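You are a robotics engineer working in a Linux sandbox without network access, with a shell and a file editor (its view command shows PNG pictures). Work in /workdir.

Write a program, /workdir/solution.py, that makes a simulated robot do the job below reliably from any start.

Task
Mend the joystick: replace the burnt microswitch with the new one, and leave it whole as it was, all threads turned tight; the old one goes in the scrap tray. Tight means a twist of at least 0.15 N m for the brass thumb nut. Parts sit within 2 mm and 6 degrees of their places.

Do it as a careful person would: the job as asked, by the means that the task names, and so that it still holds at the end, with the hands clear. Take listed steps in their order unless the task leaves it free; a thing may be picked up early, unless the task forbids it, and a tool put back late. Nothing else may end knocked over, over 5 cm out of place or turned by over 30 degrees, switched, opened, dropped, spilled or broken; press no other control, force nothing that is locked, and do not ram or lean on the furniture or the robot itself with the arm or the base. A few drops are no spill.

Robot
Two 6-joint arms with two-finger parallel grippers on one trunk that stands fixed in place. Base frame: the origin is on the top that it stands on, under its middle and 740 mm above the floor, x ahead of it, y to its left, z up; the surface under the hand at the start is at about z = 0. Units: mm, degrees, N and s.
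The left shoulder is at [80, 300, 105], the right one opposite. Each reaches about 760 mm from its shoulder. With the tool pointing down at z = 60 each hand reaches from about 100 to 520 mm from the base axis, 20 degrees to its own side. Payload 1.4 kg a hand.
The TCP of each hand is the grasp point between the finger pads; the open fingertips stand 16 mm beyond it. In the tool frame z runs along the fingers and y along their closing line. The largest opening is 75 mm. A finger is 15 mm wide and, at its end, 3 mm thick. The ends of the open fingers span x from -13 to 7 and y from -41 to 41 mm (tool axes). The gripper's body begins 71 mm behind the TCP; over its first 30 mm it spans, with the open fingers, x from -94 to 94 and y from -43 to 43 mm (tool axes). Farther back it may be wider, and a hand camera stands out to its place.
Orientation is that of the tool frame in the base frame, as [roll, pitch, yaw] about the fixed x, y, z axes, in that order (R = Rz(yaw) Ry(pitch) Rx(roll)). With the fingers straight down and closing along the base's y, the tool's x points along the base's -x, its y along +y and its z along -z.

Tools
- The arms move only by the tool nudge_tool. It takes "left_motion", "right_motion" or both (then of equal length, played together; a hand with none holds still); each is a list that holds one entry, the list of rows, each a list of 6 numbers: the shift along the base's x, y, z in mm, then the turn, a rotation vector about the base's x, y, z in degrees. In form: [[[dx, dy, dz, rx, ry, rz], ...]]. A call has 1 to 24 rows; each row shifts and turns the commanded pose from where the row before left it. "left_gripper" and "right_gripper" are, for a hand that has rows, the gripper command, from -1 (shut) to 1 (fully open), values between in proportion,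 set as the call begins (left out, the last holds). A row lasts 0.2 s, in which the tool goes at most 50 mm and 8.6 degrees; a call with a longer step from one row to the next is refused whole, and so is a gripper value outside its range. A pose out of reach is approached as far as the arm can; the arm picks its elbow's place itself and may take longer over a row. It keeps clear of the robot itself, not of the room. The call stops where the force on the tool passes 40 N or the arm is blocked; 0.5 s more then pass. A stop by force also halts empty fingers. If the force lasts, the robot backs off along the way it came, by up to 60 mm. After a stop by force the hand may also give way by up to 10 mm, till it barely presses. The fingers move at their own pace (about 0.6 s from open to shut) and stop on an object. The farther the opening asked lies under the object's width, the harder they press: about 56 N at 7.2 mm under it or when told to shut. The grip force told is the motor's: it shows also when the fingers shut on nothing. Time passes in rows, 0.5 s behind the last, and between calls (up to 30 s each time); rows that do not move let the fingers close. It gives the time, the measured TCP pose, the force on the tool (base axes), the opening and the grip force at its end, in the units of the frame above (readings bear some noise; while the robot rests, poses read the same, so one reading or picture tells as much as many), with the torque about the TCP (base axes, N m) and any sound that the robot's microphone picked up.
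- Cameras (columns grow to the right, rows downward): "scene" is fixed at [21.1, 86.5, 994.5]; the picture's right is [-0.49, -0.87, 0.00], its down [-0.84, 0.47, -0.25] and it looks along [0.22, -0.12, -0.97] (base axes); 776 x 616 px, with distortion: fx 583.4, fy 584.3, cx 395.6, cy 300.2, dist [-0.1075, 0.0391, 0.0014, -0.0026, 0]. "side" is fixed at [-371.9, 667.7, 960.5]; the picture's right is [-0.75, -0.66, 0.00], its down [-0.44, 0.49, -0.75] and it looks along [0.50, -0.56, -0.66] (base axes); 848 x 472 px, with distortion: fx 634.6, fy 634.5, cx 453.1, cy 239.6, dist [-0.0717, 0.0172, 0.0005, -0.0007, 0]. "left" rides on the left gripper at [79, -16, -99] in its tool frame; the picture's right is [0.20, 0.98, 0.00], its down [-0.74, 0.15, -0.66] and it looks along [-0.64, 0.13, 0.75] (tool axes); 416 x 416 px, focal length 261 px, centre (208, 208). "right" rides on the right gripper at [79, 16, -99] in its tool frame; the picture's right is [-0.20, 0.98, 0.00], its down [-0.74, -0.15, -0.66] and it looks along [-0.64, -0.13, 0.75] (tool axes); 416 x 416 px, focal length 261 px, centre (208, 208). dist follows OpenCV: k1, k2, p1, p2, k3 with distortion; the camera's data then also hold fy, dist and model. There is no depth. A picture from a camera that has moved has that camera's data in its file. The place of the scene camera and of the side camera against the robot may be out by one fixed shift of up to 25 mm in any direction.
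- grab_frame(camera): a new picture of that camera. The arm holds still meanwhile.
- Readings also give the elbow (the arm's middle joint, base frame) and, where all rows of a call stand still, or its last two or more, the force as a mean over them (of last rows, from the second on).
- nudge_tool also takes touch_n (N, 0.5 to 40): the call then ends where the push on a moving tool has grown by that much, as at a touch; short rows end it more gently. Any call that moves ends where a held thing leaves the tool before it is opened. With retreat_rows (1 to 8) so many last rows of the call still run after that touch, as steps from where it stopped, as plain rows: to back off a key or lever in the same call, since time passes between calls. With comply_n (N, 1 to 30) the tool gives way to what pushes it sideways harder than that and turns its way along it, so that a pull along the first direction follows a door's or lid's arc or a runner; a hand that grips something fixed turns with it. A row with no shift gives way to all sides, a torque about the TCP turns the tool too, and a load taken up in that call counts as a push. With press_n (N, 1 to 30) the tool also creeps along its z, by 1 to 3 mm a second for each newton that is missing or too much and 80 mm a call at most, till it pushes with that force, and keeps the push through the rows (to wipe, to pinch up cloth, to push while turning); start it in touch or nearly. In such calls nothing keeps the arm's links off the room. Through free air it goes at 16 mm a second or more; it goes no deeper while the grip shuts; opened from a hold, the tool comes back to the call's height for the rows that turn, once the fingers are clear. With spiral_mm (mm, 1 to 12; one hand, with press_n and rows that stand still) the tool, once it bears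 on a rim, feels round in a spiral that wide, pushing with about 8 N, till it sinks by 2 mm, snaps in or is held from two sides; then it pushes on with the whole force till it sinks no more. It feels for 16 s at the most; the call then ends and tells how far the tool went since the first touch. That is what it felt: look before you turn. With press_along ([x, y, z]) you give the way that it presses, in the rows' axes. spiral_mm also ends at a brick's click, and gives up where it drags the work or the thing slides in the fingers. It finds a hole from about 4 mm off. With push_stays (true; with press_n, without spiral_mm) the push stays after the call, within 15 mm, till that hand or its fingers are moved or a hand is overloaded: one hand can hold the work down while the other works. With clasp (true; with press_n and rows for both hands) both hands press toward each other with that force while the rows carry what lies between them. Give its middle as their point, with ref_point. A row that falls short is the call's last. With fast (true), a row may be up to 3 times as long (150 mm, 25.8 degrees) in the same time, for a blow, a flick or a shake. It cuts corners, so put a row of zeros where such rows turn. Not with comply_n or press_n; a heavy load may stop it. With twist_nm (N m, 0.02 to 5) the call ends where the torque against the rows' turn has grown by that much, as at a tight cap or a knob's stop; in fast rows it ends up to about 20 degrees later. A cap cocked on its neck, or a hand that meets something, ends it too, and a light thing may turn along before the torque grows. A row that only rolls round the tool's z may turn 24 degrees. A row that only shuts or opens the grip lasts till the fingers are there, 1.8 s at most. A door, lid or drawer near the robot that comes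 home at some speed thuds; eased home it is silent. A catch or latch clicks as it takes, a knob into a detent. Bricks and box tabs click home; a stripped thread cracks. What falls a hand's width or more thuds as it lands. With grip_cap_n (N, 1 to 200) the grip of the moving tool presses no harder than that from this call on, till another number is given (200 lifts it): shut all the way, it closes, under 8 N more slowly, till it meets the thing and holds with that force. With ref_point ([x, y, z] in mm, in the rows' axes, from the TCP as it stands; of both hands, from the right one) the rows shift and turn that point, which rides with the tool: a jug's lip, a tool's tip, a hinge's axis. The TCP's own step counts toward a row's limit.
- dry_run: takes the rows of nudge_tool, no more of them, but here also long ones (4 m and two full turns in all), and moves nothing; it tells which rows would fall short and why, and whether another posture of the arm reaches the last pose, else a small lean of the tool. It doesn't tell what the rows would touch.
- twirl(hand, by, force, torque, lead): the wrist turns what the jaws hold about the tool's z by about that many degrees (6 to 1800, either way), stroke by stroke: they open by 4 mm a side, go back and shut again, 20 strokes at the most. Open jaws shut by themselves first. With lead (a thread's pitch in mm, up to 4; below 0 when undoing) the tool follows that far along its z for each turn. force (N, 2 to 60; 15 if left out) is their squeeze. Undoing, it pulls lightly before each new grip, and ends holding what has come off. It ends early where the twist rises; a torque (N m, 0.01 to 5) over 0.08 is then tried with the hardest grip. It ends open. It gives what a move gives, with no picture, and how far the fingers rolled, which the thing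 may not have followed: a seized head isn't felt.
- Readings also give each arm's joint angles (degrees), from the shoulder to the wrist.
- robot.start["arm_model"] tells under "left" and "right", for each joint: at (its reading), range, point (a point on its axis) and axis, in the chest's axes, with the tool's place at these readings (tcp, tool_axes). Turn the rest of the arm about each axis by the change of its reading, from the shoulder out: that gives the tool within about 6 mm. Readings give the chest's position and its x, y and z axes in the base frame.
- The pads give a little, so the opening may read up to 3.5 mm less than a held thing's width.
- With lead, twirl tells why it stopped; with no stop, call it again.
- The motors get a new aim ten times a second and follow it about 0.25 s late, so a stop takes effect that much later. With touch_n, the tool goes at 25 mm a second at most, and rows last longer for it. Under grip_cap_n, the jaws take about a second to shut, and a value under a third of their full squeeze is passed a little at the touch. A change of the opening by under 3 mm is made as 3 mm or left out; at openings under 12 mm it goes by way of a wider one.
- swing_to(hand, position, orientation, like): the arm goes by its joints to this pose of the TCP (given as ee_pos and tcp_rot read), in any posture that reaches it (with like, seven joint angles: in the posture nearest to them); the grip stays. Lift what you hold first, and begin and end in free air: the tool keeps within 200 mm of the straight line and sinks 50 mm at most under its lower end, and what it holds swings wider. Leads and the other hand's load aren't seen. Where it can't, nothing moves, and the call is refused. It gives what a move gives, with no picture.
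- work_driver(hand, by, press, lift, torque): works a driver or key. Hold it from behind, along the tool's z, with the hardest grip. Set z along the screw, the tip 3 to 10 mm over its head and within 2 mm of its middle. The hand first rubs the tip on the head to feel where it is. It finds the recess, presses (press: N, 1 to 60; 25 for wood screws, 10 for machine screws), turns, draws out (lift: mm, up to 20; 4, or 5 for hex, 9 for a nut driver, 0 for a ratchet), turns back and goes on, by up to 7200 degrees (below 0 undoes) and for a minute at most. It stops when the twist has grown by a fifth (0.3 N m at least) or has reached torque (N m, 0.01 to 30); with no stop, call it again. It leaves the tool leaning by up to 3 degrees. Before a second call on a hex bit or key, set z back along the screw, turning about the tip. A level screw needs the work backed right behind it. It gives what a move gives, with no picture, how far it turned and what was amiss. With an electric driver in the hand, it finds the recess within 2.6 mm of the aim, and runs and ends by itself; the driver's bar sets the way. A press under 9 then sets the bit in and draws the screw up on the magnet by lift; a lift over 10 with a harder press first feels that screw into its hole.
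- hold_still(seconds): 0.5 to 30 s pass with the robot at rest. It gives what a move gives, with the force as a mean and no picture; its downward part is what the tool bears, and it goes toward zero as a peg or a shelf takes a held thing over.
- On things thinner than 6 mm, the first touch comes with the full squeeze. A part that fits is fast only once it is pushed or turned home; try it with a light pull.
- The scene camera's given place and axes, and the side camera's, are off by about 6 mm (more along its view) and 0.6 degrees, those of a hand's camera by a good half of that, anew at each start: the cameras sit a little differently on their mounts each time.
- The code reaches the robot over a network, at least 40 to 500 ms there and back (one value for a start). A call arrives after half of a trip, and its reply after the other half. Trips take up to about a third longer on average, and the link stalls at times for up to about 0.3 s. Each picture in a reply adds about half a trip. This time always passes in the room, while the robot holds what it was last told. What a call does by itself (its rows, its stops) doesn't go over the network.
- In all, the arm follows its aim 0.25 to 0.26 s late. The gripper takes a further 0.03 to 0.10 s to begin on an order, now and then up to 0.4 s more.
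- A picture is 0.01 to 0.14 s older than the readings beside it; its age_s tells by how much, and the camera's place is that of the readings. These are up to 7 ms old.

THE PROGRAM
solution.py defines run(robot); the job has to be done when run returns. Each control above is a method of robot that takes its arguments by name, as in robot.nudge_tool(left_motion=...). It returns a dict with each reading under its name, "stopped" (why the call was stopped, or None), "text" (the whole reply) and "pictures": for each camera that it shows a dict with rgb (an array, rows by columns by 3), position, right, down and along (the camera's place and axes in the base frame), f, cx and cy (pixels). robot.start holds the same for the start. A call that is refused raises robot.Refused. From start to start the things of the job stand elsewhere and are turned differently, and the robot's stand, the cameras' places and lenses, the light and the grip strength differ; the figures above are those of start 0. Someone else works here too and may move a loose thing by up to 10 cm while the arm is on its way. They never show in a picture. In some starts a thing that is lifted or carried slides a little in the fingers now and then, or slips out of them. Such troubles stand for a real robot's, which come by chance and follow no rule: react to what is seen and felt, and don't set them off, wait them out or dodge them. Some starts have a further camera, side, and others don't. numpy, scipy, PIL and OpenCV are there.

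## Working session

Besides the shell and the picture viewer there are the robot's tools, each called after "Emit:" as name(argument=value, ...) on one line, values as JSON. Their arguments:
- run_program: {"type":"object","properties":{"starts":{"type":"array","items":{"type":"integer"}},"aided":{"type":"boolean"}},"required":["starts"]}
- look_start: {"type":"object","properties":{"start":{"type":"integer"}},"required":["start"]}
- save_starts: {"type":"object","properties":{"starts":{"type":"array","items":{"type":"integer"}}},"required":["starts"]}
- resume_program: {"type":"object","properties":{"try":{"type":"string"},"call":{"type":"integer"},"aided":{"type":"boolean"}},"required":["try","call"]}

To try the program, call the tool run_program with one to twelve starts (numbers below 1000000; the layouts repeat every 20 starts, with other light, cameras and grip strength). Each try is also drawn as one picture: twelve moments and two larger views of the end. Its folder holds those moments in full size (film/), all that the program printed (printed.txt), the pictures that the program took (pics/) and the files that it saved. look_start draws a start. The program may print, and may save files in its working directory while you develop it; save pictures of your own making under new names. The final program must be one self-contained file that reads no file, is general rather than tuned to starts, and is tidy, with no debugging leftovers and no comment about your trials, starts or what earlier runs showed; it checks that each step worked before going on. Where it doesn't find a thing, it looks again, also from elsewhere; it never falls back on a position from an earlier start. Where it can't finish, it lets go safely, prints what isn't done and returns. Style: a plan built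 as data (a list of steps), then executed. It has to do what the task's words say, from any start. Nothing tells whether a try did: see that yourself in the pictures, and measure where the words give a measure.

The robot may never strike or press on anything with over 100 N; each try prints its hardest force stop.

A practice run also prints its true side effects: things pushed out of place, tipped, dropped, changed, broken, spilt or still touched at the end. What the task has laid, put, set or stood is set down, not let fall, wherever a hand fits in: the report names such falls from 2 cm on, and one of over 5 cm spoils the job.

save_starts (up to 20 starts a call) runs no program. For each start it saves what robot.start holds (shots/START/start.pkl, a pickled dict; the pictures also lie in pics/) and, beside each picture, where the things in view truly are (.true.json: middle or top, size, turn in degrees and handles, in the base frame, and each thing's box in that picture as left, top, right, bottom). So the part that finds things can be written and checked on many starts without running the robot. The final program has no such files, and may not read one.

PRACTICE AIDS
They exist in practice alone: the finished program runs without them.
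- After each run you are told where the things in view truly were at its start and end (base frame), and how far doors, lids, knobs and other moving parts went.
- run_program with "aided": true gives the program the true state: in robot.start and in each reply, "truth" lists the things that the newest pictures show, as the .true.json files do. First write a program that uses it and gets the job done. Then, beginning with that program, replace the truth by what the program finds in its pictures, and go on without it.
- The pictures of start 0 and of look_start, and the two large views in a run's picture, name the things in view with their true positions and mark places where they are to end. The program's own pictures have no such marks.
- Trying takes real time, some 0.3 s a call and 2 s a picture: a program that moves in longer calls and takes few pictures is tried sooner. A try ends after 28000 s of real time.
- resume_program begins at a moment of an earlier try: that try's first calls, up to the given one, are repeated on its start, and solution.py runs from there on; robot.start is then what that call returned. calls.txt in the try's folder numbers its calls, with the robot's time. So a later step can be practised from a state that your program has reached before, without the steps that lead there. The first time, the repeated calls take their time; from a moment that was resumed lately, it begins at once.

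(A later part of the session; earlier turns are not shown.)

Emit:
resume_program(try="008_start2", call=183, aided=true)

```text
start 2: the program ran to its end; ended at 521 s after 135 calls; force stops 0; side effects: none; picture: runs/010_start2/film.png
truly, at the start (base frame, mm): microswitch middle [83.0, 101.0, 5.0], turned -78.0 degrees; link board middle [248.0, 90.0, 101.0], turned -90.0 degrees; gate plate middle [248.0, 90.0, 109.0], turned -90.0 degrees; dust guard middle [248.0, 90.0, 118.0], turned -90.0 degrees; brass thumb nut middle [248.0, 135.0, 128.0], turned -90.0 degrees; brass thumb nut middle [248.0, 45.0, 128.0], turned -90.0 degrees; burnt microswitch middle [222.0, 90.0, 93.0], turned 90.0 degrees; scrap tray top [240.0, -125.0, 14.0], turned -90.0 degrees; joystick kit board middle [320.0, 90.0, 5.0], turned -90.0 degrees; scrap tray middle [240.0, -125.0, 21.0], turned -90.0 degrees; arcade joystick middle [248.0, 90.0, 70.0], turned -90.0 degrees; duster middle [299.0, 535.0, 23.0], its own corners [[287.0, 623.0, 25.0], [280.0, 537.0, 5.0], [260.0, 479.0, 10.0], [378.0, 536.0, 6.0]], 19% lying open; rag tub middle [290.0, 535.0, 20.0], turned -90.0 degrees; hinges case middle [657.0, -415.0, 32.0], turned -95.0 degrees; fuses case middle [667.0, 442.0, 32.0], turned -92.0 degrees; joystick leaflet middle [580.0, 27.0, 133.0], turned -92.0 degrees
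truly, at the end (base frame, mm): microswitch middle [223.0, 90.0, 93.0], turned 90.0 degrees; microswitch middle [274.0, 90.0, 93.0], turned -90.0 degrees; microswitch middle [248.0, 115.0, 93.0], turned 0.0 degrees; link board middle [249.0, 89.0, 101.0], turned -90.0 degrees; gate plate middle [249.0, 89.0, 109.0], turned -90.0 degrees; dust guard middle [248.0, 91.0, 118.0], turned -90.0 degrees; brass thumb nut middle [239.0, 179.0, 17.0], turned -100.0 degrees; brass thumb nut middle [293.0, 238.0, 17.0], turned -19.0 degrees; burnt microswitch middle [241.0, -127.0, 19.0], turned 30.0 degrees; scrap tray top [240.0, -125.0, 14.0], turned -90.0 degrees; arcade joystick middle [248.0, 90.0, 70.0], turned -90.0 degrees; joystick kit board middle [320.0, 90.0, 5.0], turned -90.0 degrees; scrap tray middle [240.0, -125.0, 21.0], turned -90.0 degrees; joystick leaflet middle [580.0, 27.0, 133.0], turned -92.0 degrees
```

```bash
cd /workdir; sed -n '9,$p' runs/010_start2/dev.txt | grep -v "fit.*watch_held" | tr -s ' ' | cut -c1-150
```

```text
KEPT id call 186
== scrap burnt switch #3
== pick burnt switch #3 left (array([-0. , 3.5, 18.1]), 90)
 go #4 left [220. 90. 128.] 0 miss [-1.41 1.31 -0.78 0.05 -0. -0.11] t 342.4
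 fit #5 sight joystick 0.78 267 [-0.63 -0.77 0.63 0.28 -0.4 0.05]
 trim #6 miss [-0.1 0.22 -0.52 -0.06 -0.07 0.1 ] F [ 0.8 -0.1 0.8] w 37.8 0.0 t 343.9
 pick #7 miss [-0.52 -0.52 0.12 0.18 0.06 -0.19] F [ 1. -0.6 1.1] w 37.8 0.1 t 345.5
 fit #8 sight joystick 0.69 211 [-0.37 -0.1 0.76 -0.08 -0.26 -0.07]
 jaws #9 24.5 27.7 21.0 [-0.1 1.1 0.8]
 pick #10 miss [-0.31 0.62 -0.34 0.27 0.12 0.04] F [ 0.6 0.2 -1.2] w 27.7 21.1 t 348.4
 go #12 left [ 238. -122. 71.] -60 miss [-0.65 1.84 -2.77 0.74 -0.1 0.24] t 353.0
 fit #13 sight scrap tray 0.56 37 [ 3.06 -0.05 -0.27 0.49 0.27 0.06]
 scrap #14 miss [ 0.77 -0.74 3.18 -0.6 -0.22 0.06] F [-0.1 1.6 -0.9] w 27.7 20.8 t 354.6
 lower #16 miss [ 0.54 -1.49 2.06 -0.34 -0.18 -0.05] F [-0.1 -0.3 0.1] w 27.7 21.2 t 356.8
 sink #17 miss [ 0.35 -1.11 2.59 -0.19 -0.06 -0.05] F [0.1 0.4 2.5] w 27.7 20.5 t 358.4
 release #18 miss [-0.09 0.09 -0.12 0.18 0.1 -0. ] F [-1.6 2.2 -0.6] w 27.7 21.0 t 359.2
 jaws #19 38 37.4 0.0 [ 0.1 0.2 -0.1]
 release #20 miss [ 0.3 -1.13 -1.09 0.11 -0.01 0.01] F [-0.5 -0.4 -0.4] w 37.4 0.1 t 362.0
 scrap #21 miss [ 0.25 -0.89 -0.18 -0.06 -0.07 -0.07] F [-1.7 1.7 -0.3] w 37.4 0.0 t 363.2
 fit #22 sight burnt switch 0.84 54 [-0.04 -0.59 -0.19 0.04 -0.01 -0.09]
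[('micros', [83.0, 101.0, 5.0], -78.0, 0), ('micros', [249.0, 64.0, 93.0], -180.0, 0), ('micros', [274.0, 90.0, 93.0], -90.0, 0), ('micros', [248.0, 1
KEPT scrapped call 205
 go #23 left [246. 90. 145.] 0 miss [-2.84 -1.72 1.13 -0.14 -0.31 -0.81] t 367.5
 fit #24 sight joystick 0.73 252 [ 0.07 0.38 -0.04 0.17 -0.39 0.25]
 go #25 left [76. 88. 73.] -120 miss [ 1.64 -1.94 -1.08 0.46 -0.23 0.66] t 373.0
 rate #26 new switch 0.75 [ 83. 101. 0.] -78 0.85 66 [ 1.2 -4.3 0.23 -0.03 -0.05 0.79]
 rate #26 new switch 0.36 [ 83. 101. 0.] 102 0.65 48 [-1.17 4.3 0.28 0.05 0.06 1.19]
 rate #26 new switch 0.64 [ 85. 106. 10.] -78 0.74 61 [ 2.34 -4.93 -2.08 -0.09 0.23 0.37]
 rate #26 new switch 0.28 [ 85. 106. 10.] 102 0.54 43 [-1.33 4.6 -0.9 0.12 -0.23 1.62]
 fit #26 sight new switch 0.85 66 [ 1.15 -4.27 0.34 -0.08 -0.07 0.79]
 go #27 left [84. 75. 48.] -80 miss [-1.87 -0.76 0.96 -0.17 0.08 -0.04] t 378.0
 rate #28 new switch 0.82 [79. 99. 0.] -77 0.88 77 [ 0. 0.51 0.18 0.27 -0.11 -0.43]
 rate #28 new switch 0.38 [79. 99. 0.] 103 0.70 65 [ 0.09 -0.44 0.35 -0.24 0.08 -0.45]
 rate #28 new switch 0.60 [ 77. 104. 10.] -77 0.69 65 [ 2.11 1.29 -2.48 0.53 -0.13 0.32]
 rate #28 new switch 0.28 [ 77. 104. 10.] 103 0.54 53 [-1.72 -1.07 -1.53 -0.32 0.21 0.32]
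 fit #28 sight new switch 0.88 77 [-0.03 0.5 0.25 0.31 -0.09 -0.32]
 go #29 left [101. 87. 48.] -30 miss [ 0.67 0.82 1.55 -0.04 -0.01 -0.44] t 381.1
 rate #30 new switch 0.84 [80. 99. 0.] -77 0.86 70 [-0.8 0.09 0.38 -0.09 -0.03 0.19]
 rate #30 new switch 0.49 [80. 99. 0.] 103 0.72 60 [ 0.91 0.22 0.63 0.27 -0.05 0.13]
 rate #30 new switch 0.62 [ 74. 101. 10.] -77 0.69 58 [ 0.63 1.82 -2.86 -0.22 -0.07 -0.15]
 rate #30 new switch 0.36 [ 74. 101. 10.] 103 0.56 49 [-0.6 -1.29 -2.22 0.15 0.08 -0.88]
 fit #30 sight new switch 0.86 70 [-0.82 0.04 0.48 -0.12 -0.02 0.11]
 go #31 left [104. 104. 48.] 10 miss [ 0.2 0.69 -0.32 0. 0.06 0.17] t 383.7
 rate #32 new switch 0.73 [ 80. 100. 0.] -77 0.85 70 [-0.15 -0.18 0.37 -0.06 0.01 -0.17]
 rate #32 new switch 0.47 [ 80. 100. 0.] 103 0.69 61 [ 0.11 0.31 0.39 0.11 0.01 -0.38]
 rate #32 new switch 0.62 [74. 97. 10.] -77 0.76 65 [-0.74 2.78 -4.53 -0.06 0.05 0.06]
 rate #32 new switch 0.34 [74. 97. 10.] 103 0.53 49 [-0.49 -0.28 -0.96 0.29 0.01 -3.1 ]
 fit #32 sight new switch 0.85 70 [-0.13 -0.24 0.49 -0.11 0.03 -0.08]
KEPT seen call 215
== mount new switch #32
== pick new switch #32 left (array([-0. , 3.5, 18.1]), 90)
 go #34 left [ 83. 101. 40.] -167 miss [ 1.67 0.45 2.48 0.62 -0.19 0.4 ] t 392.4
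 fit #35 sight new switch 0.86 55 [ 0.37 -0.22 0.66 0.01 -0.15 -0.21]
 trim #36 miss [-0.06 0.68 -1.38 -0.01 -0.03 -0.09] F [ 0.5 -0.2 0.3] w 37.4 0.0 t 394.0
 trim #37 miss [ 0.05 1.09 -1.55 0.13 -0.01 0.1 ] F [-0.4 -0.1 0. ] w 37.4 0.0 t 395.1
 pick #38 miss [-1.06 -0.04 -0.55 -0.05 0.05 -0.13] F [0.4 0.6 3. ] w 37.4 0.0 t 396.7
 fit #39 sight new switch 0.81 55 [ 0.06 -0.05 0.55 -0.1 -0.1 -0.11]
 trim #40 miss [-0.69 0.1 0.55 -0.08 -0.01 -0.2 ] F [ 0.8 -1.2 0.2] w 37.4 0.0 t 397.6
 trim #41 miss [ 0.62 -1.23 0.5 -0.43 -0.03 -0.19] F [-0.3 0.9 -0.1] w 37.4 0.0 t 398.5
 trim #42 miss [ 0.26 0.32 -0.33 0.11 0.08 -0.21] F [-0.9 0.7 0.4] w 37.4 0.1 t 399.3
 jaws #43 24.5 27.7 20.5 [-0.3 1. -0.1]
 pick #44 miss [ 0.27 -0.33 -0.64 -0.2 -0.06 -0.36] F [ 0. 0. -0.6] w 27.7 20.2 t 402.7
 go #47 left [220. 90. 126.] 0 miss [-1.21 0.3 0.95 -0.6 0.03 0. ] t 410.5
 fit #48 sight joystick 0.79 185 [ 0.15 0.16 0.51 0.1 -0.39 0.04]
 mount #49 miss [-0.39 0.57 -0.04 -0.1 0.07 0.23] F [ 0. -0.9 0.4] w 27.7 20.6 t 412.3
 trim #50 miss [-0.26 0.58 -0.68 0.47 -0.12 -0.19] F [ 1. -0.7 0.1] w 27.7 20.2 t 413.1
 trim #51 miss [-0.12 0.43 -0.63 0.4 -0.14 0.17] F [ 0.2 -0.4 -0.2] w 27.7 19.9 t 413.9
 trim #52 miss [-0.42 -0.64 -0.57 -0.1 0.25 -0.02] F [-0.5 -0.3 0.4] w 27.7 20.2 t 414.7
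 sink #53 miss [-0.31 -0.24 1.89 0.02 0.1 -0.24] F [1.1 0.1 0.2] w 27.7 20.0 t 416.3
 sink #54 miss [-0.07 0.04 2.4 0. 0.04 0.19] F [-0.7 0.8 3.2] w 27.7 20.2 t 418.0
 release #55 miss [-0.11 -0.19 -0.16 0. -0. 0. ] F [-0.3 -0.4 -1.1] w 27.7 19.7 t 418.8
 jaws #56 38 37.4 0.2 [-0.6 0.7 -0.8]
 release #57 miss [ 1.99 -0.89 0.87 -0.38 -0.25 0.2 ] F [-0.2 -0.4 -0.3] w 37.4 0.1 t 421.8
 fit #58 sight joystick 0.76 272 [ 0.18 0.03 -0.1 -0.03 -0.03 -0.16]
 fit #58 check_seated new switch 0.79 46 [ 0.06 0.26 0.61 -0.67 0.59 -0.8 ]
[('micros', [223.0, 90.0, 93.0], 90.0, 0), ('micros', [249.0, 64.0, 93.0], -180.0, 0), ('micros', [274.0, 90.0, 93.0], -90.0, 0), ('micros', [248.0, 1
KEPT switch call 241
== mount link board #58
== pick link board #58 left (array([-0. , 2.5, 17.9]), 90)
 go #59 left [383. 16. 47.] -90 miss [ 0.03 -2.68 1.21 -0.01 0.04 0.01] t 427.3
 fit #60 sight link board 0.88 84 [-0.46 -1.2 -0.23 -0.05 -0.04 -0. ]
 trim #61 miss [-0.59 2.67 -4.1 0.24 0.37 0.15] F [-0.7 -0.1 0.4] w 69.4 0.0 t 428.9
 trim #62 miss [ 1.01 1.21 -0.28 0.13 -0.02 0.06] F [-0.9 0.3 0. ] w 69.4 0.1 t 429.9
 pick #63 miss [ 1. 0.14 2.34 -0.12 -0.19 0.1 ] F [-0.5 0.5 0.9] w 69.4 0.1 t 431.3
 fit #64 sight link board 0.88 85 [ 0.39 0.23 -0.31 -0.04 -0.05 -0.01]
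 trim #65 miss [-0.4 0.38 -0.69 -0.14 0. -0.08] F [ 1. -0.3 2.1] w 69.4 0.1 t 432.3
 trim #66 miss [-0.43 0.46 0.84 0. -0.05 -0.1 ] F [-2.6 1.6 -0.9] w 69.4 0.1 t 433.1
 trim #67 miss [ 0.21 -1.43 1.63 -0.37 -0.23 -0.07] F [-1.5 0.6 -0.2] w 69.4 0.0 t 433.9
 jaws #68 52.5 55.0 19.0 [-0.1 -0.4 0.8]
 pick #69 miss [-0.46 0.38 -2.79 0.04 0.15 -0.04] F [ 0. 1. -0.9] w 55.0 19.2 t 437.6
 go #71 left [248. 90. 160.] -90 miss [-0.3 0.76 0.57 -0.1 0.07 -0.29] t 440.6
 fit #72 sight joystick 0.85 52 [ 0.13 -0.77 -0.1 -0.22 0.18 -0.21]
 mount #73 miss [-0.74 0.17 -0.85 0.12 0.08 -0.17] F [-0.2 0.6 0.1] w 55.0 19.2 t 442.3
 trim #74 miss [-0.44 0.11 -1.75 0.02 0.28 0.01] F [ 0.2 -0.5 0.1] w 55.0 19.3 t 443.1
 trim #75 miss [-0.48 -0.04 0.08 0.03 -0.11 0.17] F [ 0.2 -0.2 -0.1] w 55.0 19.6 t 444.0
 sink #76 miss [-0.4 -0.42 0.98 -0.34 -0.15 0.19] F [ 0.3 -0.6 0.3] w 55.0 19.2 t 445.6
 sink #77 miss [-0.07 -0.11 1.58 -0.06 -0.04 0.18] F [ 0.4 -0.7 3.6] w 55.0 19.4 t 449.4
 release #78 miss [ 0.2 0.21 -0.17 0.01 0. 0.04] F [-1.2 0.7 -0.4] w 55.0 19.3 t 450.3
 jaws #79 70 70.2 0.0 [-0.2 0.2 0.9]
 release #80 miss [ 1.05 -0.97 -1.52 -0.25 -0.41 -0.03] F [-0.7 0.9 -1. ] w 70.2 0.1 t 453.3
 fit #81 sight joystick 0.78 180 [-0.2 -0.14 -0.1 0.23 0.32 0.17]
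 fit #81 check_seated link board 0.88 77 [ 0.1 -0.08 -0.09 0.18 -0.18 0.03]
[('link b', [249.0, 89.0, 101.0], -90.0, 0), ('arcade', [248.0, 90.0, 70.0], -90.0, 0), ('joysti', [320.0, 90.0, 5.0], -90.0, 0), ('joysti', [580.0, 2
KEPT link board call 264
== mount gate plate #81
== pick gate plate #81 left (array([-0. , 2.5, 17.9]), 90)
 go #82 left [378. 270. 49.] 0 miss [ 0.92 -1.38 -1.36 0.31 -0.38 -0.05] t 458.6
 fit #83 sight gate plate 0.75 71 [-1.14 0.65 0.01 -0.05 -0.08 -0.12]
 trim #84 miss [-1.54 0.04 -0.39 -0.16 0.25 -0.26] F [ 0.6 -0.7 -0.6] w 70.2 0.0 t 460.0
 trim #85 miss [-0.62 -0.44 -0.07 -0.22 0.09 -0.14] F [-0.8 -0.2 -0.3] w 70.2 0.1 t 461.0
 pick #86 miss [ 0.92 -0.3 2.2 -0.12 0.05 -0.03] F [0.7 0.2 1.1] w 70.2 0.0 t 462.6
 fit #87 sight gate plate 0.78 76 [ 0.75 -0.07 0.15 -0.05 -0.09 0.15]
 trim #88 miss [-0.84 0.16 -0.05 -0.11 0.33 0.02] F [ 1. -1.1 0.2] w 70.2 0.1 t 463.6
 trim #89 miss [-0.76 0.02 0.66 -0.13 -0.04 0.14] F [ 1.1 -0.1 0. ] w 70.2 0.0 t 464.4
 trim #90 miss [ 0.78 0.47 0.68 0.15 -0.28 0.02] F [-1.9 0. 0.3] w 70.2 0.1 t 465.2
 jaws #91 52.5 55.4 20.1 [-2.6 -0.1 0.3]
 pick #92 miss [ 1.08 -0.24 0.84 0.04 -0.22 -0.03] F [ 0.5 0.1 -0.7] w 55.4 19.3 t 468.6
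 go #94 left [248. 91. 159.] -90 miss [-0.16 0.73 1.05 0.25 -0.08 0.62] t 474.0
 fit #95 sight joystick 0.82 74 [ 0.37 -0.4 -0.23 -0.02 0.3 -0.12]
 mount #96 miss [-0.25 -0.19 -1.9 0.17 0.33 -0.01] F [ 0.6 -0.3 0.7] w 55.0 18.5 t 475.5
 trim #97 miss [-0.02 0.08 -0.5 -0.03 0.06 -0.26] F [1.3 0. 0.2] w 55.0 19.0 t 476.3
 trim #98 miss [ 0.57 0.19 1.11 -0.13 -0.33 -0.34] F [-0.5 -0.1 -1.3] w 55.0 19.4 t 477.1
 trim #99 miss [-0.14 0.03 1.05 -0.25 -0.07 -0.1 ] F [ 0.3 -0.2 -0.1] w 55.0 19.1 t 478.0
 sink #100 miss [-0.06 0.25 -0.99 0.31 0.3 -0.12] F [0.5 0.1 0. ] w 55.0 19.2 t 479.8
 sink #101 miss [-0.08 0.49 2.18 -0.03 0.06 0.3 ] F [ 0.2 -1.4 1.1] w 55.0 18.7 t 482.6
 release #102 miss [-0.19 0.26 1.47 0.05 0.05 -0.08] F [ 0.4 -0.5 -0.3] w 55.0 19.4 t 483.4
 jaws #103 70 70.2 0.1 [-0.3 0.4 -0.6]
 release #104 miss [ 1.23 -0.62 -0.52 -0.07 -0.02 0.07] F [-0.3 0.3 -1.6] w 70.2 0.2 t 486.0
 fit #105 sight joystick 0.79 172 [-0.22 0.64 -0.19 -0.13 0.13 0.06]
 fit #105 check_seated gate plate 0.82 74 [ 0.04 0.14 0.2 0.28 0.25 -0.01]
[('gate p', [249.0, 89.0, 109.0], -90.0, 0), ('arcade', [248.0, 90.0, 70.0], -90.0, 0), ('joysti', [320.0, 90.0, 5.0], -90.0, 0), ('joysti', [580.0, 2
KEPT gate plate call 288
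== mount dust guard #105
== pick dust guard #105 left (array([-0. , 2.5, 17.9]), 90)
 go #106 left [381. 152. 48.] -90 miss [-0.69 0.71 1.82 -0.01 0.12 -0.02] t 488.9
 fit #107 sight dust guard 0.89 123 [ 0.26 -0.32 0.03 0.25 -0.22 0.11]
 trim #108 miss [ 0.92 0.1 -0.3 -0.14 0.15 -0.15] F [ 0.8 -0.1 0.5] w 70.2 0.0 t 490.6
 pick #109 miss [ 1.58 -0.03 -0.43 -0.12 -0.16 0.16] F [-0.5 -0.2 0.5] w 70.2 0.1 t 492.2
 fit #110 sight dust guard 0.89 125 [-0.65 -0.58 -0.02 0.07 -0.17 -0.15]
 trim #111 miss [-0.5 1.11 -0.51 0.05 0.16 0.16] F [ 2. -1.4 0.6] w 70.2 0.1 t 493.4
 trim #112 miss [ 0.92 -0.33 1.15 0.14 -0.27 0.13] F [-1. -0.7 -1.2] w 70.2 0.1 t 494.2
 trim #113 miss [ 0.91 -1.38 0.8 -0.31 -0.18 -0.24] F [ 1. -0.9 0.8] w 70.2 0.0 t 495.0
 jaws #114 52.5 55.4 20.1 [-1.1 0.7 1.3]
 pick #115 miss [ 0.53 -0.66 -0.81 0.07 0.09 -0.03] F [-1.1 -0.2 -0.5] w 55.4 20.1 t 498.4
 go #117 left [248. 91. 159.] -90 miss [ 0.5 -0.8 -0.68 0.03 0.05 0.12] t 501.8
 fit #118 sight joystick 0.71 80 [ 0.3 -0.44 -0.21 -0.26 0.23 -0.13]
 mount #119 miss [-0.14 -0.49 0.64 0.24 -0.04 -0.19] F [ 0.4 -1.2 0.4] w 55.4 20.0 t 503.6
 trim #120 miss [ 0.23 0.66 -0.58 -0.08 0.07 -0.06] F [ 0.8 -0.3 0.6] w 55.4 19.7 t 504.4
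 trim #121 miss [ 0.01 0.88 -0.74 0.23 0.14 0.23] F [-0.7 1. -1.2] w 55.4 19.4 t 505.2
 trim #122 miss [ 0.78 -1.34 1.81 -0.66 -0.49 -0.04] F [0. 0.2 0.4] w 55.4 20.0 t 506.0
 sink #123 miss [ 0.34 -0.89 5.09 -0.43 -0.45 -0.26] F [-0.1 -1.9 7.2] w 55.4 20.8 t 507.8
 mount #124 miss [-0.23 -0.52 -0.06 -0.35 -0.07 -0.08] F [-0.6 0.7 -0.1] w 55.4 20.2 t 509.2
 fit #125 sight joystick 0.73 81 [-0.08 -0.06 -0.02 -0.22 0.16 0.08]
 mount #126 miss [-0.74 1.47 -0.06 0.31 -0.14 0.07] F [ 1.1 -1.1 0.3] w 55.4 20.3 t 510.8
 trim #127 miss [-0.18 0.74 0.15 0.14 -0.16 -0.33] F [-0.6 0.5 -0.2] w 55.4 20.0 t 511.6
 trim #128 miss [-0.08 0.28 -1.17 0.15 0.22 -0.05] F [ 0.5 -0.3 -0.8] w 55.4 19.5 t 512.4
 trim #129 miss [ 1.04 -0.6 0.54 0.03 -0.19 0. ] F [ 0.9 0. -1. ] w 55.4 19.8 t 513.2
 sink #130 miss [-0.06 -0.08 0.49 0.08 -0.02 -0.01] F [ 1.8 -1. 0.8] w 55.4 19.9 t 515.0
 sink #131 miss [-0.7 1. 1.8 0.07 0.09 0.04] F [ 1.3 -0.7 2.3] w 55.4 20.3 t 517.0
 release #132 miss [-0.11 -0.3 0.92 -0.14 -0.13 -0.2 ] F [0.4 0.2 0. ] w 55.4 20.0 t 517.9
 jaws #133 70 70.2 0.2 [ 0. 0.4 -1.4]
 release #134 miss [ 0.67 -0.34 -1.62 -0.19 0.08 0.03] F [-0.2 0.3 0.8] w 70.2 0.0 t 521.1
 fit #135 sight joystick 0.73 200 [-0.24 0.22 -0.73 -0.48 -0.03 -0.08]
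 fit #135 check_seated dust guard 0.86 115 [-0.14 0.76 0.7 0.6 -0.25 0.01]
[('dust g', [248.0, 91.0, 118.0], -90.0, 0), ('arcade', [248.0, 90.0, 70.0], -90.0, 0), ('joysti', [320.0, 90.0, 5.0], -90.0, 0), ('joysti', [580.0, 2
KEPT dust guard call 318
```

```bash
cd /workdir && ls && wc -l dev/*.py tools/*.py
```

```text
dev
dev_v1
out
pics
runs
shots
solution.py
start0
tools
    72 dev/a_geom.py
   128 dev/b_shape.py
   208 dev/c_vision.py
   124 dev/d_parts.py
    47 dev/e_arm.py
   265 dev/f_hand.py
   210 dev/g_bench.py
   150 dev/h_finder.py
   156 dev/i_carry.py
   195 dev/j_mend.py
    41 dev/x_base.py
    41 tools/ba.py
    14 tools/crop.py
    47 tools/fing.py
    28 tools/fing0.py
    32 tools/geo1.py
    13 tools/geo2.py
    36 tools/geo3.py
    24 tools/geo4.py
    22 tools/kerr.py
    43 tools/kerr2.py
    42 tools/kin0.py
    20 tools/lag.py
    22 tools/ld.py
    14 tools/m1.py
    28 tools/mock.py
    12 tools/mont.py
    37 tools/plan.py
    24 tools/shots.py
     9 tools/summ.py
    56 tools/x2.py
    66 tools/xp.py
  2226 total
```

```bash
cd /workdir && cat dev/a_geom.py dev/b_shape.py dev/c_vision.py
```

```text
from dataclasses import dataclass
from itertools import islice

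import cv2
import numpy as np
from scipy.linalg import block_diag
from scipy.ndimage import gaussian_filter1d
from scipy.spatial.transform import Rotation

HANDS = ("left", "right")


# ---------------------------------------------------------------- poses (4 x 4; mm, degrees)

def pose(p=(0, 0, 0), turn=(0, 0, 0)):
    T = np.eye(4)
    T[:3, :3] = cv2.Rodrigues(np.radians(np.asarray(turn, float)))[0]
    T[:3, 3] = p
    return T


def flat(x, y, z=0.0, yaw=0.0):
    return pose((x, y, z), (0, 0, yaw))


def inv(T):
    U = np.eye(4)
    U[:3, :3] = T[:3, :3].T
    U[:3, 3] = -T[:3, :3].T @ T[:3, 3]
    return U


def apply(T, points):
    return np.asarray(points, float) @ T[:3, :3].T + T[:3, 3]


def gap(A, B):
    """Shift and turn, in the outer frame's axes, that take pose B to pose A."""
    turn = Rotation.from_matrix(A[:3, :3] @ B[:3, :3].T).as_rotvec(degrees=True)
    return np.r_[A[:3, 3] - B[:3, 3], turn]


def moved(T, step):
    """The pose after a shift and a turn about its own origin, in the outer frame's axes."""
    step = np.r_[step, np.zeros(6 - len(step))]
    U = pose(turn=step[3:]) @ T
    U[:3, 3] = T[:3, 3] + step[:3]
    return U


def raised(T, height):
    return moved(T, (0, 0, height))


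def yaw_of(T):
    return np.degrees(np.arctan2(T[1, 0], T[0, 0]))


def tilt_of(T):
    return np.degrees(np.arccos(np.clip(T[2, 2], -1, 1)))


def wrap(angle, period=360.0):
    return (angle + period / 2) % period - period / 2


def unit(v):
    return v / (np.linalg.norm(v, axis=-1, keepdims=True) + 1e-12)


norm = np.linalg.norm

# ---------------------------------------------------------------- shapes

# Surface colours: hue, hue tolerance, least and most saturation, least and most brightness.
COLOURS = {
    "any": (0, 1e4, -1, 2, -1, 9),
    "grey": (0, 1e4, -1, 0.35, 0.06, 9),
    "white": (0, 1e4, -1, 0.30, 0.30, 9),
    "black": (0, 1e4, -1, 0.30, -1, 0.35),
    "red": (3, 12, 0.25, 2, 0.05, 9),
    "yellow": (50, 12, 0.30, 2, 0.10, 9),
    "brass": (44, 18, 0.15, 2, 0.10, 9),
    "green": (145, 28, 0.22, 2, 0.03, 9),
    "blue": (205, 15, 0.20, 2, 0.10, 9),
    "orange": (24, 10, 0.50, 2, 0.15, 9),
    "brown": (17, 14, 0.40, 2, -1, 0.50),
}
COLOUR = {name: k for k, name in enumerate(COLOURS)}
COLOUR_TABLE = np.array(list(COLOURS.values()), float)
SHARP, SMOOTH, MARK = range(3)
PLANES = 18
UP = np.array([0.0, 0.0, 1.0])


def rectangle(sx, sy, r=0.0, at=(0, 0), n=3):
    """Outline of a rectangle with rounded corners, anticlockwise."""
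    points = []
    for k, (i, j) in enumerate(((1, 1), (-1, 1), (-1, -1), (1, -1))):
        for a in np.radians(90 * k + np.linspace(0, 90, n + 1 if r else 1)):
            points.append((i * (sx / 2 - r) + r * np.cos(a), j * (sy / 2 - r) + r * np.sin(a)))
    return np.array(points) + at


def circle(r, at=(0, 0), n=16):
    a = np.arange(n) * 2 * np.pi / n
    return r * 2 / (1 + np.cos(np.pi / n) * 0.5 + np.cos(np.pi / n) ** 0.5 * 0.5) * np.c_[np.cos(a), np.sin(a)] + at


class Shape:
    """A rigid thing as convex solids, which hide things, and short pieces of edge."""

    def __init__(self, piece=6.0):
        self.piece = piece
        self.edge_rows, self.solid_rows = [], []
        self.corners = []

    def edge(self, a, b, n1, n2, kind=SHARP, inside="any"):
        a, b = np.asarray(a, float), np.asarray(b, float)
        n = max(1, int(norm(b - a) / self.piece + 0.513))
        for k in range(n):
            self.edge_rows.append(np.r_[a + (b - a) * (k + 0.5) / n, (b - a) / (2 * n), n1, n2, kind, COLOUR[inside]])

    def solid(self, planes, colour, corners):
        spare = np.tile([0, 0, 1, 1e6], (PLANES - len(planes), 1))
        self.solid_rows.append((np.vstack([planes, spare]), COLOUR[colour]))
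        self.corners.append(np.asarray(corners, float))

    def prism(self, outline, z0, z1, colour, top=True, foot=True, sides=True):
        after = np.roll(outline, -1, axis=0)
        along = unit(after - outline)
        out = np.c_[along[:, 1], -along[:, 0], np.zeros(len(along))]
        for k, (a, b) in enumerate(zip(outline, after)):
            if top:
                self.edge((*a, z1), (*b, z1), out[k], UP)
            if foot:
                self.edge((*a, z0), (*b, z0), out[k], -UP)
            if sides:
                self.edge((*a, z0), (*a, z1), out[k], out[k - 1], SHARP if out[k] @ out[k - 1] < 0.5 else SMOOTH)
        walls = np.c_[out, np.sum(out[:, :2] * outline, axis=1)]
        corners = [(*p, z) for p in outline for z in (z0, z1)]
        self.solid(np.vstack([[0, 0, 1, z1], [0, 0, -1, -z0], walls]), colour, corners)
        return self

    def loft(self, rings, colour):
        """A body through rings of four corners each, anticlockwise, from the lowest to the highest."""
        for k, (low, high) in enumerate(zip(rings, rings[1:])):
            out = unit(np.cross(np.roll(low, -1, axis=0) - low, high - low))
            for i in range(4):
                self.edge(low[i], high[i], out[i], out[i - 1])
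                if k == len(rings) - 2:
                    self.edge(high[i], high[(i + 1) % 4], out[i], UP)
            ends = [[0, 0, 1, high[0, 2]], [0, 0, -1, -low[0, 2]]]
            self.solid(np.vstack([ends, np.c_[out, np.sum(out * low, axis=1)]]), colour, np.vstack([low, high]))
        return self

    def mark(self, outline, z, inside="any", facing=UP):
        """The rim of a hole or a label on a level face."""
        for a, b in zip(outline, np.roll(outline, -1, axis=0)):
            self.edge((*a, z), (*b, z), facing, unit(np.r_[a[1] - b[1], b[0] - a[0], 0]), MARK, inside)
        return self

    def done(self, heart=(0, 0, 0)):
        self.heart = np.array(heart, float)
        rows = np.array(self.edge_rows).reshape(-1, 14)
        self.mid, self.half, self.n1, self.n2 = (rows[:, k:k + 3] for k in (0, 3, 6, 9))
        self.kind, self.inside = rows[:, 12].astype(int), rows[:, 13].astype(int)
        self.planes = np.array([planes for planes, _ in self.solid_rows])
        self.colours = np.array([colour for _, colour in self.solid_rows])
        centres = np.array([(c.min(0) + c.max(0)) / 2 for c in self.corners])
        self.balls = np.c_[centres, [norm(c - m, axis=1).max() for c, m in zip(self.corners, centres)]]
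        return self

    def distance(self, points):
        """No point is nearer to it than this."""
        rough = norm(points[:, None] - self.balls[:, :3], axis=2).min(axis=0) - self.balls[:, 3]
        planes = self.planes[rough < 30]
        if not len(planes):
            return 30.0
        return (planes[..., :3] @ points.T - planes[..., 3:]).max(axis=1).min()

    def hit(self, origin, rays):
        """Depth, colour and face number of what each ray meets first."""
        depth, colour = np.full(len(rays), np.inf), np.zeros(len(rays), int)
        face = np.full(len(rays), -1)
        to_ball = self.balls[:, :3] - origin
        near = np.sum(to_ball ** 2, axis=1) - (unit(rays) @ to_ball.T) ** 2 <= self.balls[:, 3] ** 2
        for k in np.flatnonzero(near.any(axis=0)):
            i = np.flatnonzero(near[:, k])
            speed = rays[i] @ self.planes[k, :, :3].T
            speed[np.abs(speed) < 1e-12] = 1e-12
            t = (self.planes[k, :, 3] - self.planes[k, :, :3] @ origin) / speed
            entries = np.where(speed < 0, t, -np.inf)
            enter, leave = entries.max(axis=1), np.where(speed > 0, t, np.inf).min(axis=1)
            first = (enter < leave) & (enter > 0) & (enter < depth[i])
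            depth[i[first]], colour[i[first]] = enter[first], self.colours[k]
            face[i[first]] = k * PLANES + entries.argmax(axis=1)[first]
        return depth, colour, face


# ---------------------------------------------------------------- fitting shapes to pictures

def likeness(rgb, colour):
    """How well colours (1 is white) pass for the surface colours with these numbers, from 0 to 1."""
    rgb = np.maximum(rgb, 0).astype(np.float32)
    hsv = cv2.cvtColor(rgb.reshape(-1, 1, 3), cv2.COLOR_RGB2HSV).reshape(rgb.shape)
    hue, spread, s0, s1, v0, v1 = np.moveaxis(COLOUR_TABLE[colour], -1, 0)
    value = hsv[..., 2]
    saturation = hsv[..., 1] * value / (value + 0.05)
    off = (np.maximum(np.abs(wrap(hsv[..., 0] - hue)) - spread, 0) / 8) ** 2
    off = off + (np.maximum(np.maximum(s0 - saturation, saturation - s1), 0) / 0.08) ** 2
    off = off + (np.maximum(np.maximum(v0 - value, value - v1), 0) / (0.03 + 0.2 * value)) ** 2
    return np.exp(-0.5 * off)


class Picture:
    """A hand camera's picture. Shapes are given to it with their poses in the camera's frame."""

    def __init__(self, data, gain=1.0):
        self.rgb = np.ascontiguousarray(data["rgb"] / 255.0 * gain, np.float32)
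        self.f = data["f"]
        self.centre = np.array([data["cx"], data["cy"]]) - 0.5
        self.size = np.array(self.rgb.shape[1::-1])
        self.read_pose = np.eye(4)
        axes = np.array([data["right"], data["down"], data["along"]]).T
        self.read_pose[:3, :3] = Rotation.from_matrix(axes).as_matrix()
        self.read_pose[:3, 3] = data["position"]

    def project(self, points):
        return points[..., :2] / np.maximum(points[..., 2:], 1.0) * self.f + self.centre

    def rays(self, pixels):
        return np.concatenate([(pixels - self.centre) / self.f, np.ones((*pixels.shape[:-1], 1))], axis=-1)

    def within(self, pixels, margin=2):
        return np.all((pixels >= margin) & (pixels <= self.size - 1 - margin), axis=-1)

    def sample(self, pixels):
        grid = pixels.reshape(len(pixels), -1, 2).astype(np.float32)
        colours = cv2.remap(self.rgb, grid[..., 0], grid[..., 1], cv2.INTER_LINEAR, borderMode=cv2.BORDER_REPLICATE)
        return colours.reshape(*pixels.shape[:-1], 3)

    def trace(self, pixels, bodies):
        """Depth, colour, face and body number of what the pixels should show."""
        rays = self.rays(pixels)
        depth = np.full(len(rays), np.inf)
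        colour, face, body = np.zeros(len(rays), int), np.full(len(rays), -1), np.full(len(rays), -1)
        for k, (shape, T) in enumerate(bodies):
            d, c, f = shape.hit(inv(T)[:3, 3], rays @ T[:3, :3])
            nearer = d < depth
            depth[nearer], colour[nearer], face[nearer], body[nearer] = d[nearer], c[nearer], f[nearer], k
        return depth, colour, face, body


class Outline:
    """The pieces of edge of some bodies that a picture should show, and the edges found near them."""

    def __init__(self, picture, bodies, others, reach, veils=()):
        mid, half, n1, n2 = (np.vstack([getattr(s, name) @ T[:3, :3].T for s, T in bodies])
                             for name in ("mid", "half", "n1", "n2"))
        mid += np.vstack([np.tile(T[:3, 3], (len(s.mid), 1)) for s, T in bodies])
        kind, inside = (np.concatenate([getattr(s, name) for s, _ in bodies]) for name in ("kind", "inside"))
        f1, f2 = -np.sum(n1 * unit(mid), axis=1), -np.sum(n2 * unit(mid), axis=1)
        facing = np.select([kind == SHARP, kind == SMOOTH], [np.maximum(f1, f2) > 0, f1 * f2 < 0], f1 > 0.1)
        at = picture.project(mid)
        span = picture.project(mid + half) - at
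        keep = np.flatnonzero(facing & (mid[:, 2] > 15) & picture.within(at, 4) & (norm(span, axis=1) > 0.4))
        across = unit(span[keep]) @ [[0, 1], [-1, 0]]
        probes = np.vstack([at[keep], at[keep] - 1.5 * across, at[keep] + 1.5 * across])
        depth, colour, face, body = (a.reshape(3, -1) for a in picture.trace(probes, [*bodies, *others]))
        z = mid[keep, 2]
        marked = kind[keep] == MARK
        seen = depth[0] > z - 1.0
        seen &= marked | (face[1] != face[2]) | (body[1] != body[2])
        seen &= np.all((body[1:] < len(bodies)) | (depth[1:] > z - 8), axis=0)
        for shift in ((0, 0), (4, 0), (-4, 0), (0, 4)) if veils else ():
            seen &= picture.trace(at[keep] + shift, veils)[0] > z
        inward = np.sum((picture.project(mid[keep] + n2[keep]) - at[keep]) * across, axis=1) > 0
        colour[1] = np.where(marked & ~inward, inside[keep], colour[1])
        colour[2] = np.where(marked & inward, inside[keep], colour[2])
        self.index = keep = keep[seen]
        self.points, self.at, self.span, self.across = mid[keep], at[keep], span[keep], across[seen]
        self.colours = colour[1:, seen]
        crease = (self.colours[0] == self.colours[1]) & (self.colours[0] != COLOUR["any"])
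        self.weight = np.minimum(norm(self.span, axis=1) / 3.0, 1.0) * np.where(crease, 0.35, 1.0)
        self.picture = picture
        if len(keep):
            self.find_edges(reach)

    def find_edges(self, reach, most=6):
        steps = np.arange(-reach - 3, reach + 3.01, 0.5)
        count = np.arange(len(self.at))[:, None]
        line = self.at[:, None] + steps[:, None] * self.across[:, None]
        band = line[:, :, None] + np.linspace(-0.8, 0.8, 5)[:, None] * self.span[:, None, None]
        profile = self.picture.sample(band).mean(axis=2)
        slope = norm(gaussian_filter1d(profile, 1.4, axis=1, order=1), axis=2) * 2
        slope *= self.picture.within(line, 1)
        before, after = profile[:, :-8], profile[:, 8:]
        left, middle, right = slope[:, 3:-5], slope[:, 4:-4], slope[:, 5:-3]
        strength = (middle / (0.012 + 0.07 * np.maximum(before.max(axis=2), after.max(axis=2)))) ** 3
        worth = strength / (1 + strength) * ((middle > left) & (middle >= right))
        worth *= 0.1 + 0.9 * likeness(before, self.colours[0][:, None])
        worth *= 0.1 + 0.9 * likeness(after, self.colours[1][:, None])
        place = steps[4:-4] + 0.25 * (left - right) / np.minimum(left - 2 * middle + right, -1e-9)
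        best = np.argsort(-worth, axis=1)[:, :most + reach // 4]
        self.worth = worth[count, best]
        self.place = np.where(self.worth > 0, place[count, best], 0.0)

    def rates(self, frame):
        """Pixels that each piece goes across itself for a shift or turn of the bodies in that frame's axes."""
        x, y, z = self.points.T
        u, v = self.across.T
        by_shift = self.picture.f * np.c_[u / z, v / z, -(u * x + v * y) / z ** 2]
        by_turn = np.radians(np.cross(self.points - frame[:3, 3], by_shift))
        return np.c_[by_shift @ frame[:3, :3], by_turn @ frame[:3, :3]]

    def match(self, offsets, blur):
        """Score of the pieces at these offsets, with the edge that each is drawn to and how firmly."""
        near = self.worth * np.exp(-0.5 * ((self.place - offsets[..., None]) / blur) ** 2)
        total = near.sum(axis=-1)
        aim = (near * self.place).sum(axis=-1) / (total + 1e-12)
        score = np.log1p(np.minimum(total, 1.0) / 0.08) @ self.weight
        return score, aim, self.weight * total / (total + 0.08)


@dataclass
class Fit:
    """Where a frame lies in the camera's frame, and how much of the outline was found there."""
    T: np.ndarray
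    share: float = 0.0
    amount: float = 0.0
    step: np.ndarray = None        # from the guess, in its own axes
    sureness: np.ndarray = None    # inverse covariance of what the picture tells about that step
    told: np.ndarray = None        # the sureness times the step that the picture alone tells
    outline: Outline = None

    @property
    def good(self):
        return self.share > 0.42 and self.amount > 4


def fit(picture, parts, guess, doubt, others=(), veils=(), evidence=0.35):
    """Fit parts (shapes with poses in a frame) to a picture.

    guess is the frame's pose in the camera's frame; doubt is the covariance of its shift and turn in its own axes.
    """
    spread = np.linalg.cholesky(doubt + 1e-8 * np.eye(6))
    state, outline = np.zeros(6), None
    random = np.random.default_rng(0)
    for stage in range(4):
        T = guess @ pose(*np.split(spread @ state, 2))
        bodies = [(shape, T @ place) for shape, place in parts]
        outline = Outline(picture, bodies, others, 3, veils)
        if len(outline.at) < 6:
            return Fit(guess)
        rates = outline.rates(T) @ spread
        sway = np.sqrt(np.mean(np.sum(rates ** 2, axis=1)))
        starts, blurs = state[None], (0.9, 0.7, 0.6, 0.6)
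        if stage == 0 or (stage == 1 and sway > 4):
            scale = 1.0 if stage == 0 else 2.5 / sway
            outline.find_edges(int(np.clip(3.5 * sway * scale + 2, 4, 48)))
            starts, blur = seek(outline, rates, state, scale, sway * scale, random, evidence)
            blurs = np.geomspace(blur, 0.8, 8)
        for blur in blurs:
            _, aim, grip = outline.match((starts - state) @ rates.T, blur)
            pull = rates.T * grip[:, None] * evidence / blur ** 2
            starts = np.linalg.solve(pull @ rates + np.eye(6), pull @ (aim + rates @ state)[..., None])[..., 0]
        score, _, grip = outline.match((starts - state) @ rates.T, blurs[-1])
        best = np.argmax(evidence * score - 0.5 * np.sum(starts ** 2, axis=1))
        state, grip = starts[best], grip[best]
    rates = outline.rates(T)
    sureness = rates.T * grip @ rates * evidence / 0.6 ** 2
    step = spread @ state
    told = np.linalg.solve(spread.T, state) + sureness @ step
    return Fit(guess @ pose(*np.split(step, 2)), grip.sum() / outline.weight.sum(), grip.sum(), step, sureness, told, outline)


def seek(outline, rates, state, scale, sway, random, evidence):
    """The most promising of many trial states."""
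    blur = float(np.clip(sway / 4, 1.0, 3.0))
    steps = np.arange(-52, 52.01, 0.5)
    near = outline.worth[:, None] * np.exp(-0.5 * ((outline.place[:, None] - steps[:, None]) / blur) ** 2)
    table = np.log1p(np.minimum(near.sum(axis=2), 1.0) / 0.08) * outline.weight[:, None]
    trials = state + scale * random.normal(size=(int(np.clip(400 * sway, 200, 4000)), 6)) * 1.2
    trials[0] = state
    cells = np.clip(np.rint(((trials - state) @ rates.T + 52) * 2).astype(int), 0, len(steps) - 1)
    score = evidence * table[np.arange(len(table)), cells].sum(axis=1) - 0.5 * np.sum(trials ** 2, axis=1)
    return trials[np.r_[0, np.argsort(-score)[:24]]], blur


def paint(picture, bodies, others):
    """How well the pixels that the bodies should cover have their colours: for each colour (share, pixels)."""
    corners = picture.project(np.vstack([apply(T, np.vstack(shape.corners)) for shape, T in bodies]))
    low, high = (np.clip(end, 0, picture.size - 1) for end in (corners.min(axis=0), corners.max(axis=0)))
    step = max(0.7, norm(high - low) / 120)
    pixels = np.stack(np.meshgrid(*(np.arange(a, b + 0.1, step) for a, b in zip(low, high))), axis=-1).reshape(-1, 2)
    _, colour, _, body = picture.trace(pixels, [*bodies, *others])
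    like, own = likeness(picture.sample(pixels), colour), (body >= 0) & (body < len(bodies))
    return {name: (like[own & (colour == k)].mean(), np.sum(own & (colour == k)) * step ** 2)
            for name, k in COLOUR.items() if name != "any" and np.any(own & (colour == k))}


def paint_share(painted):
    """One figure for all colours, in which small patches count as much as large ones."""
    shares, weights = np.array([(share, min(area / 20, 1)) for share, area in painted.values()] + [(0, 0.01)]).T
    return shares @ weights / weights.sum()
```

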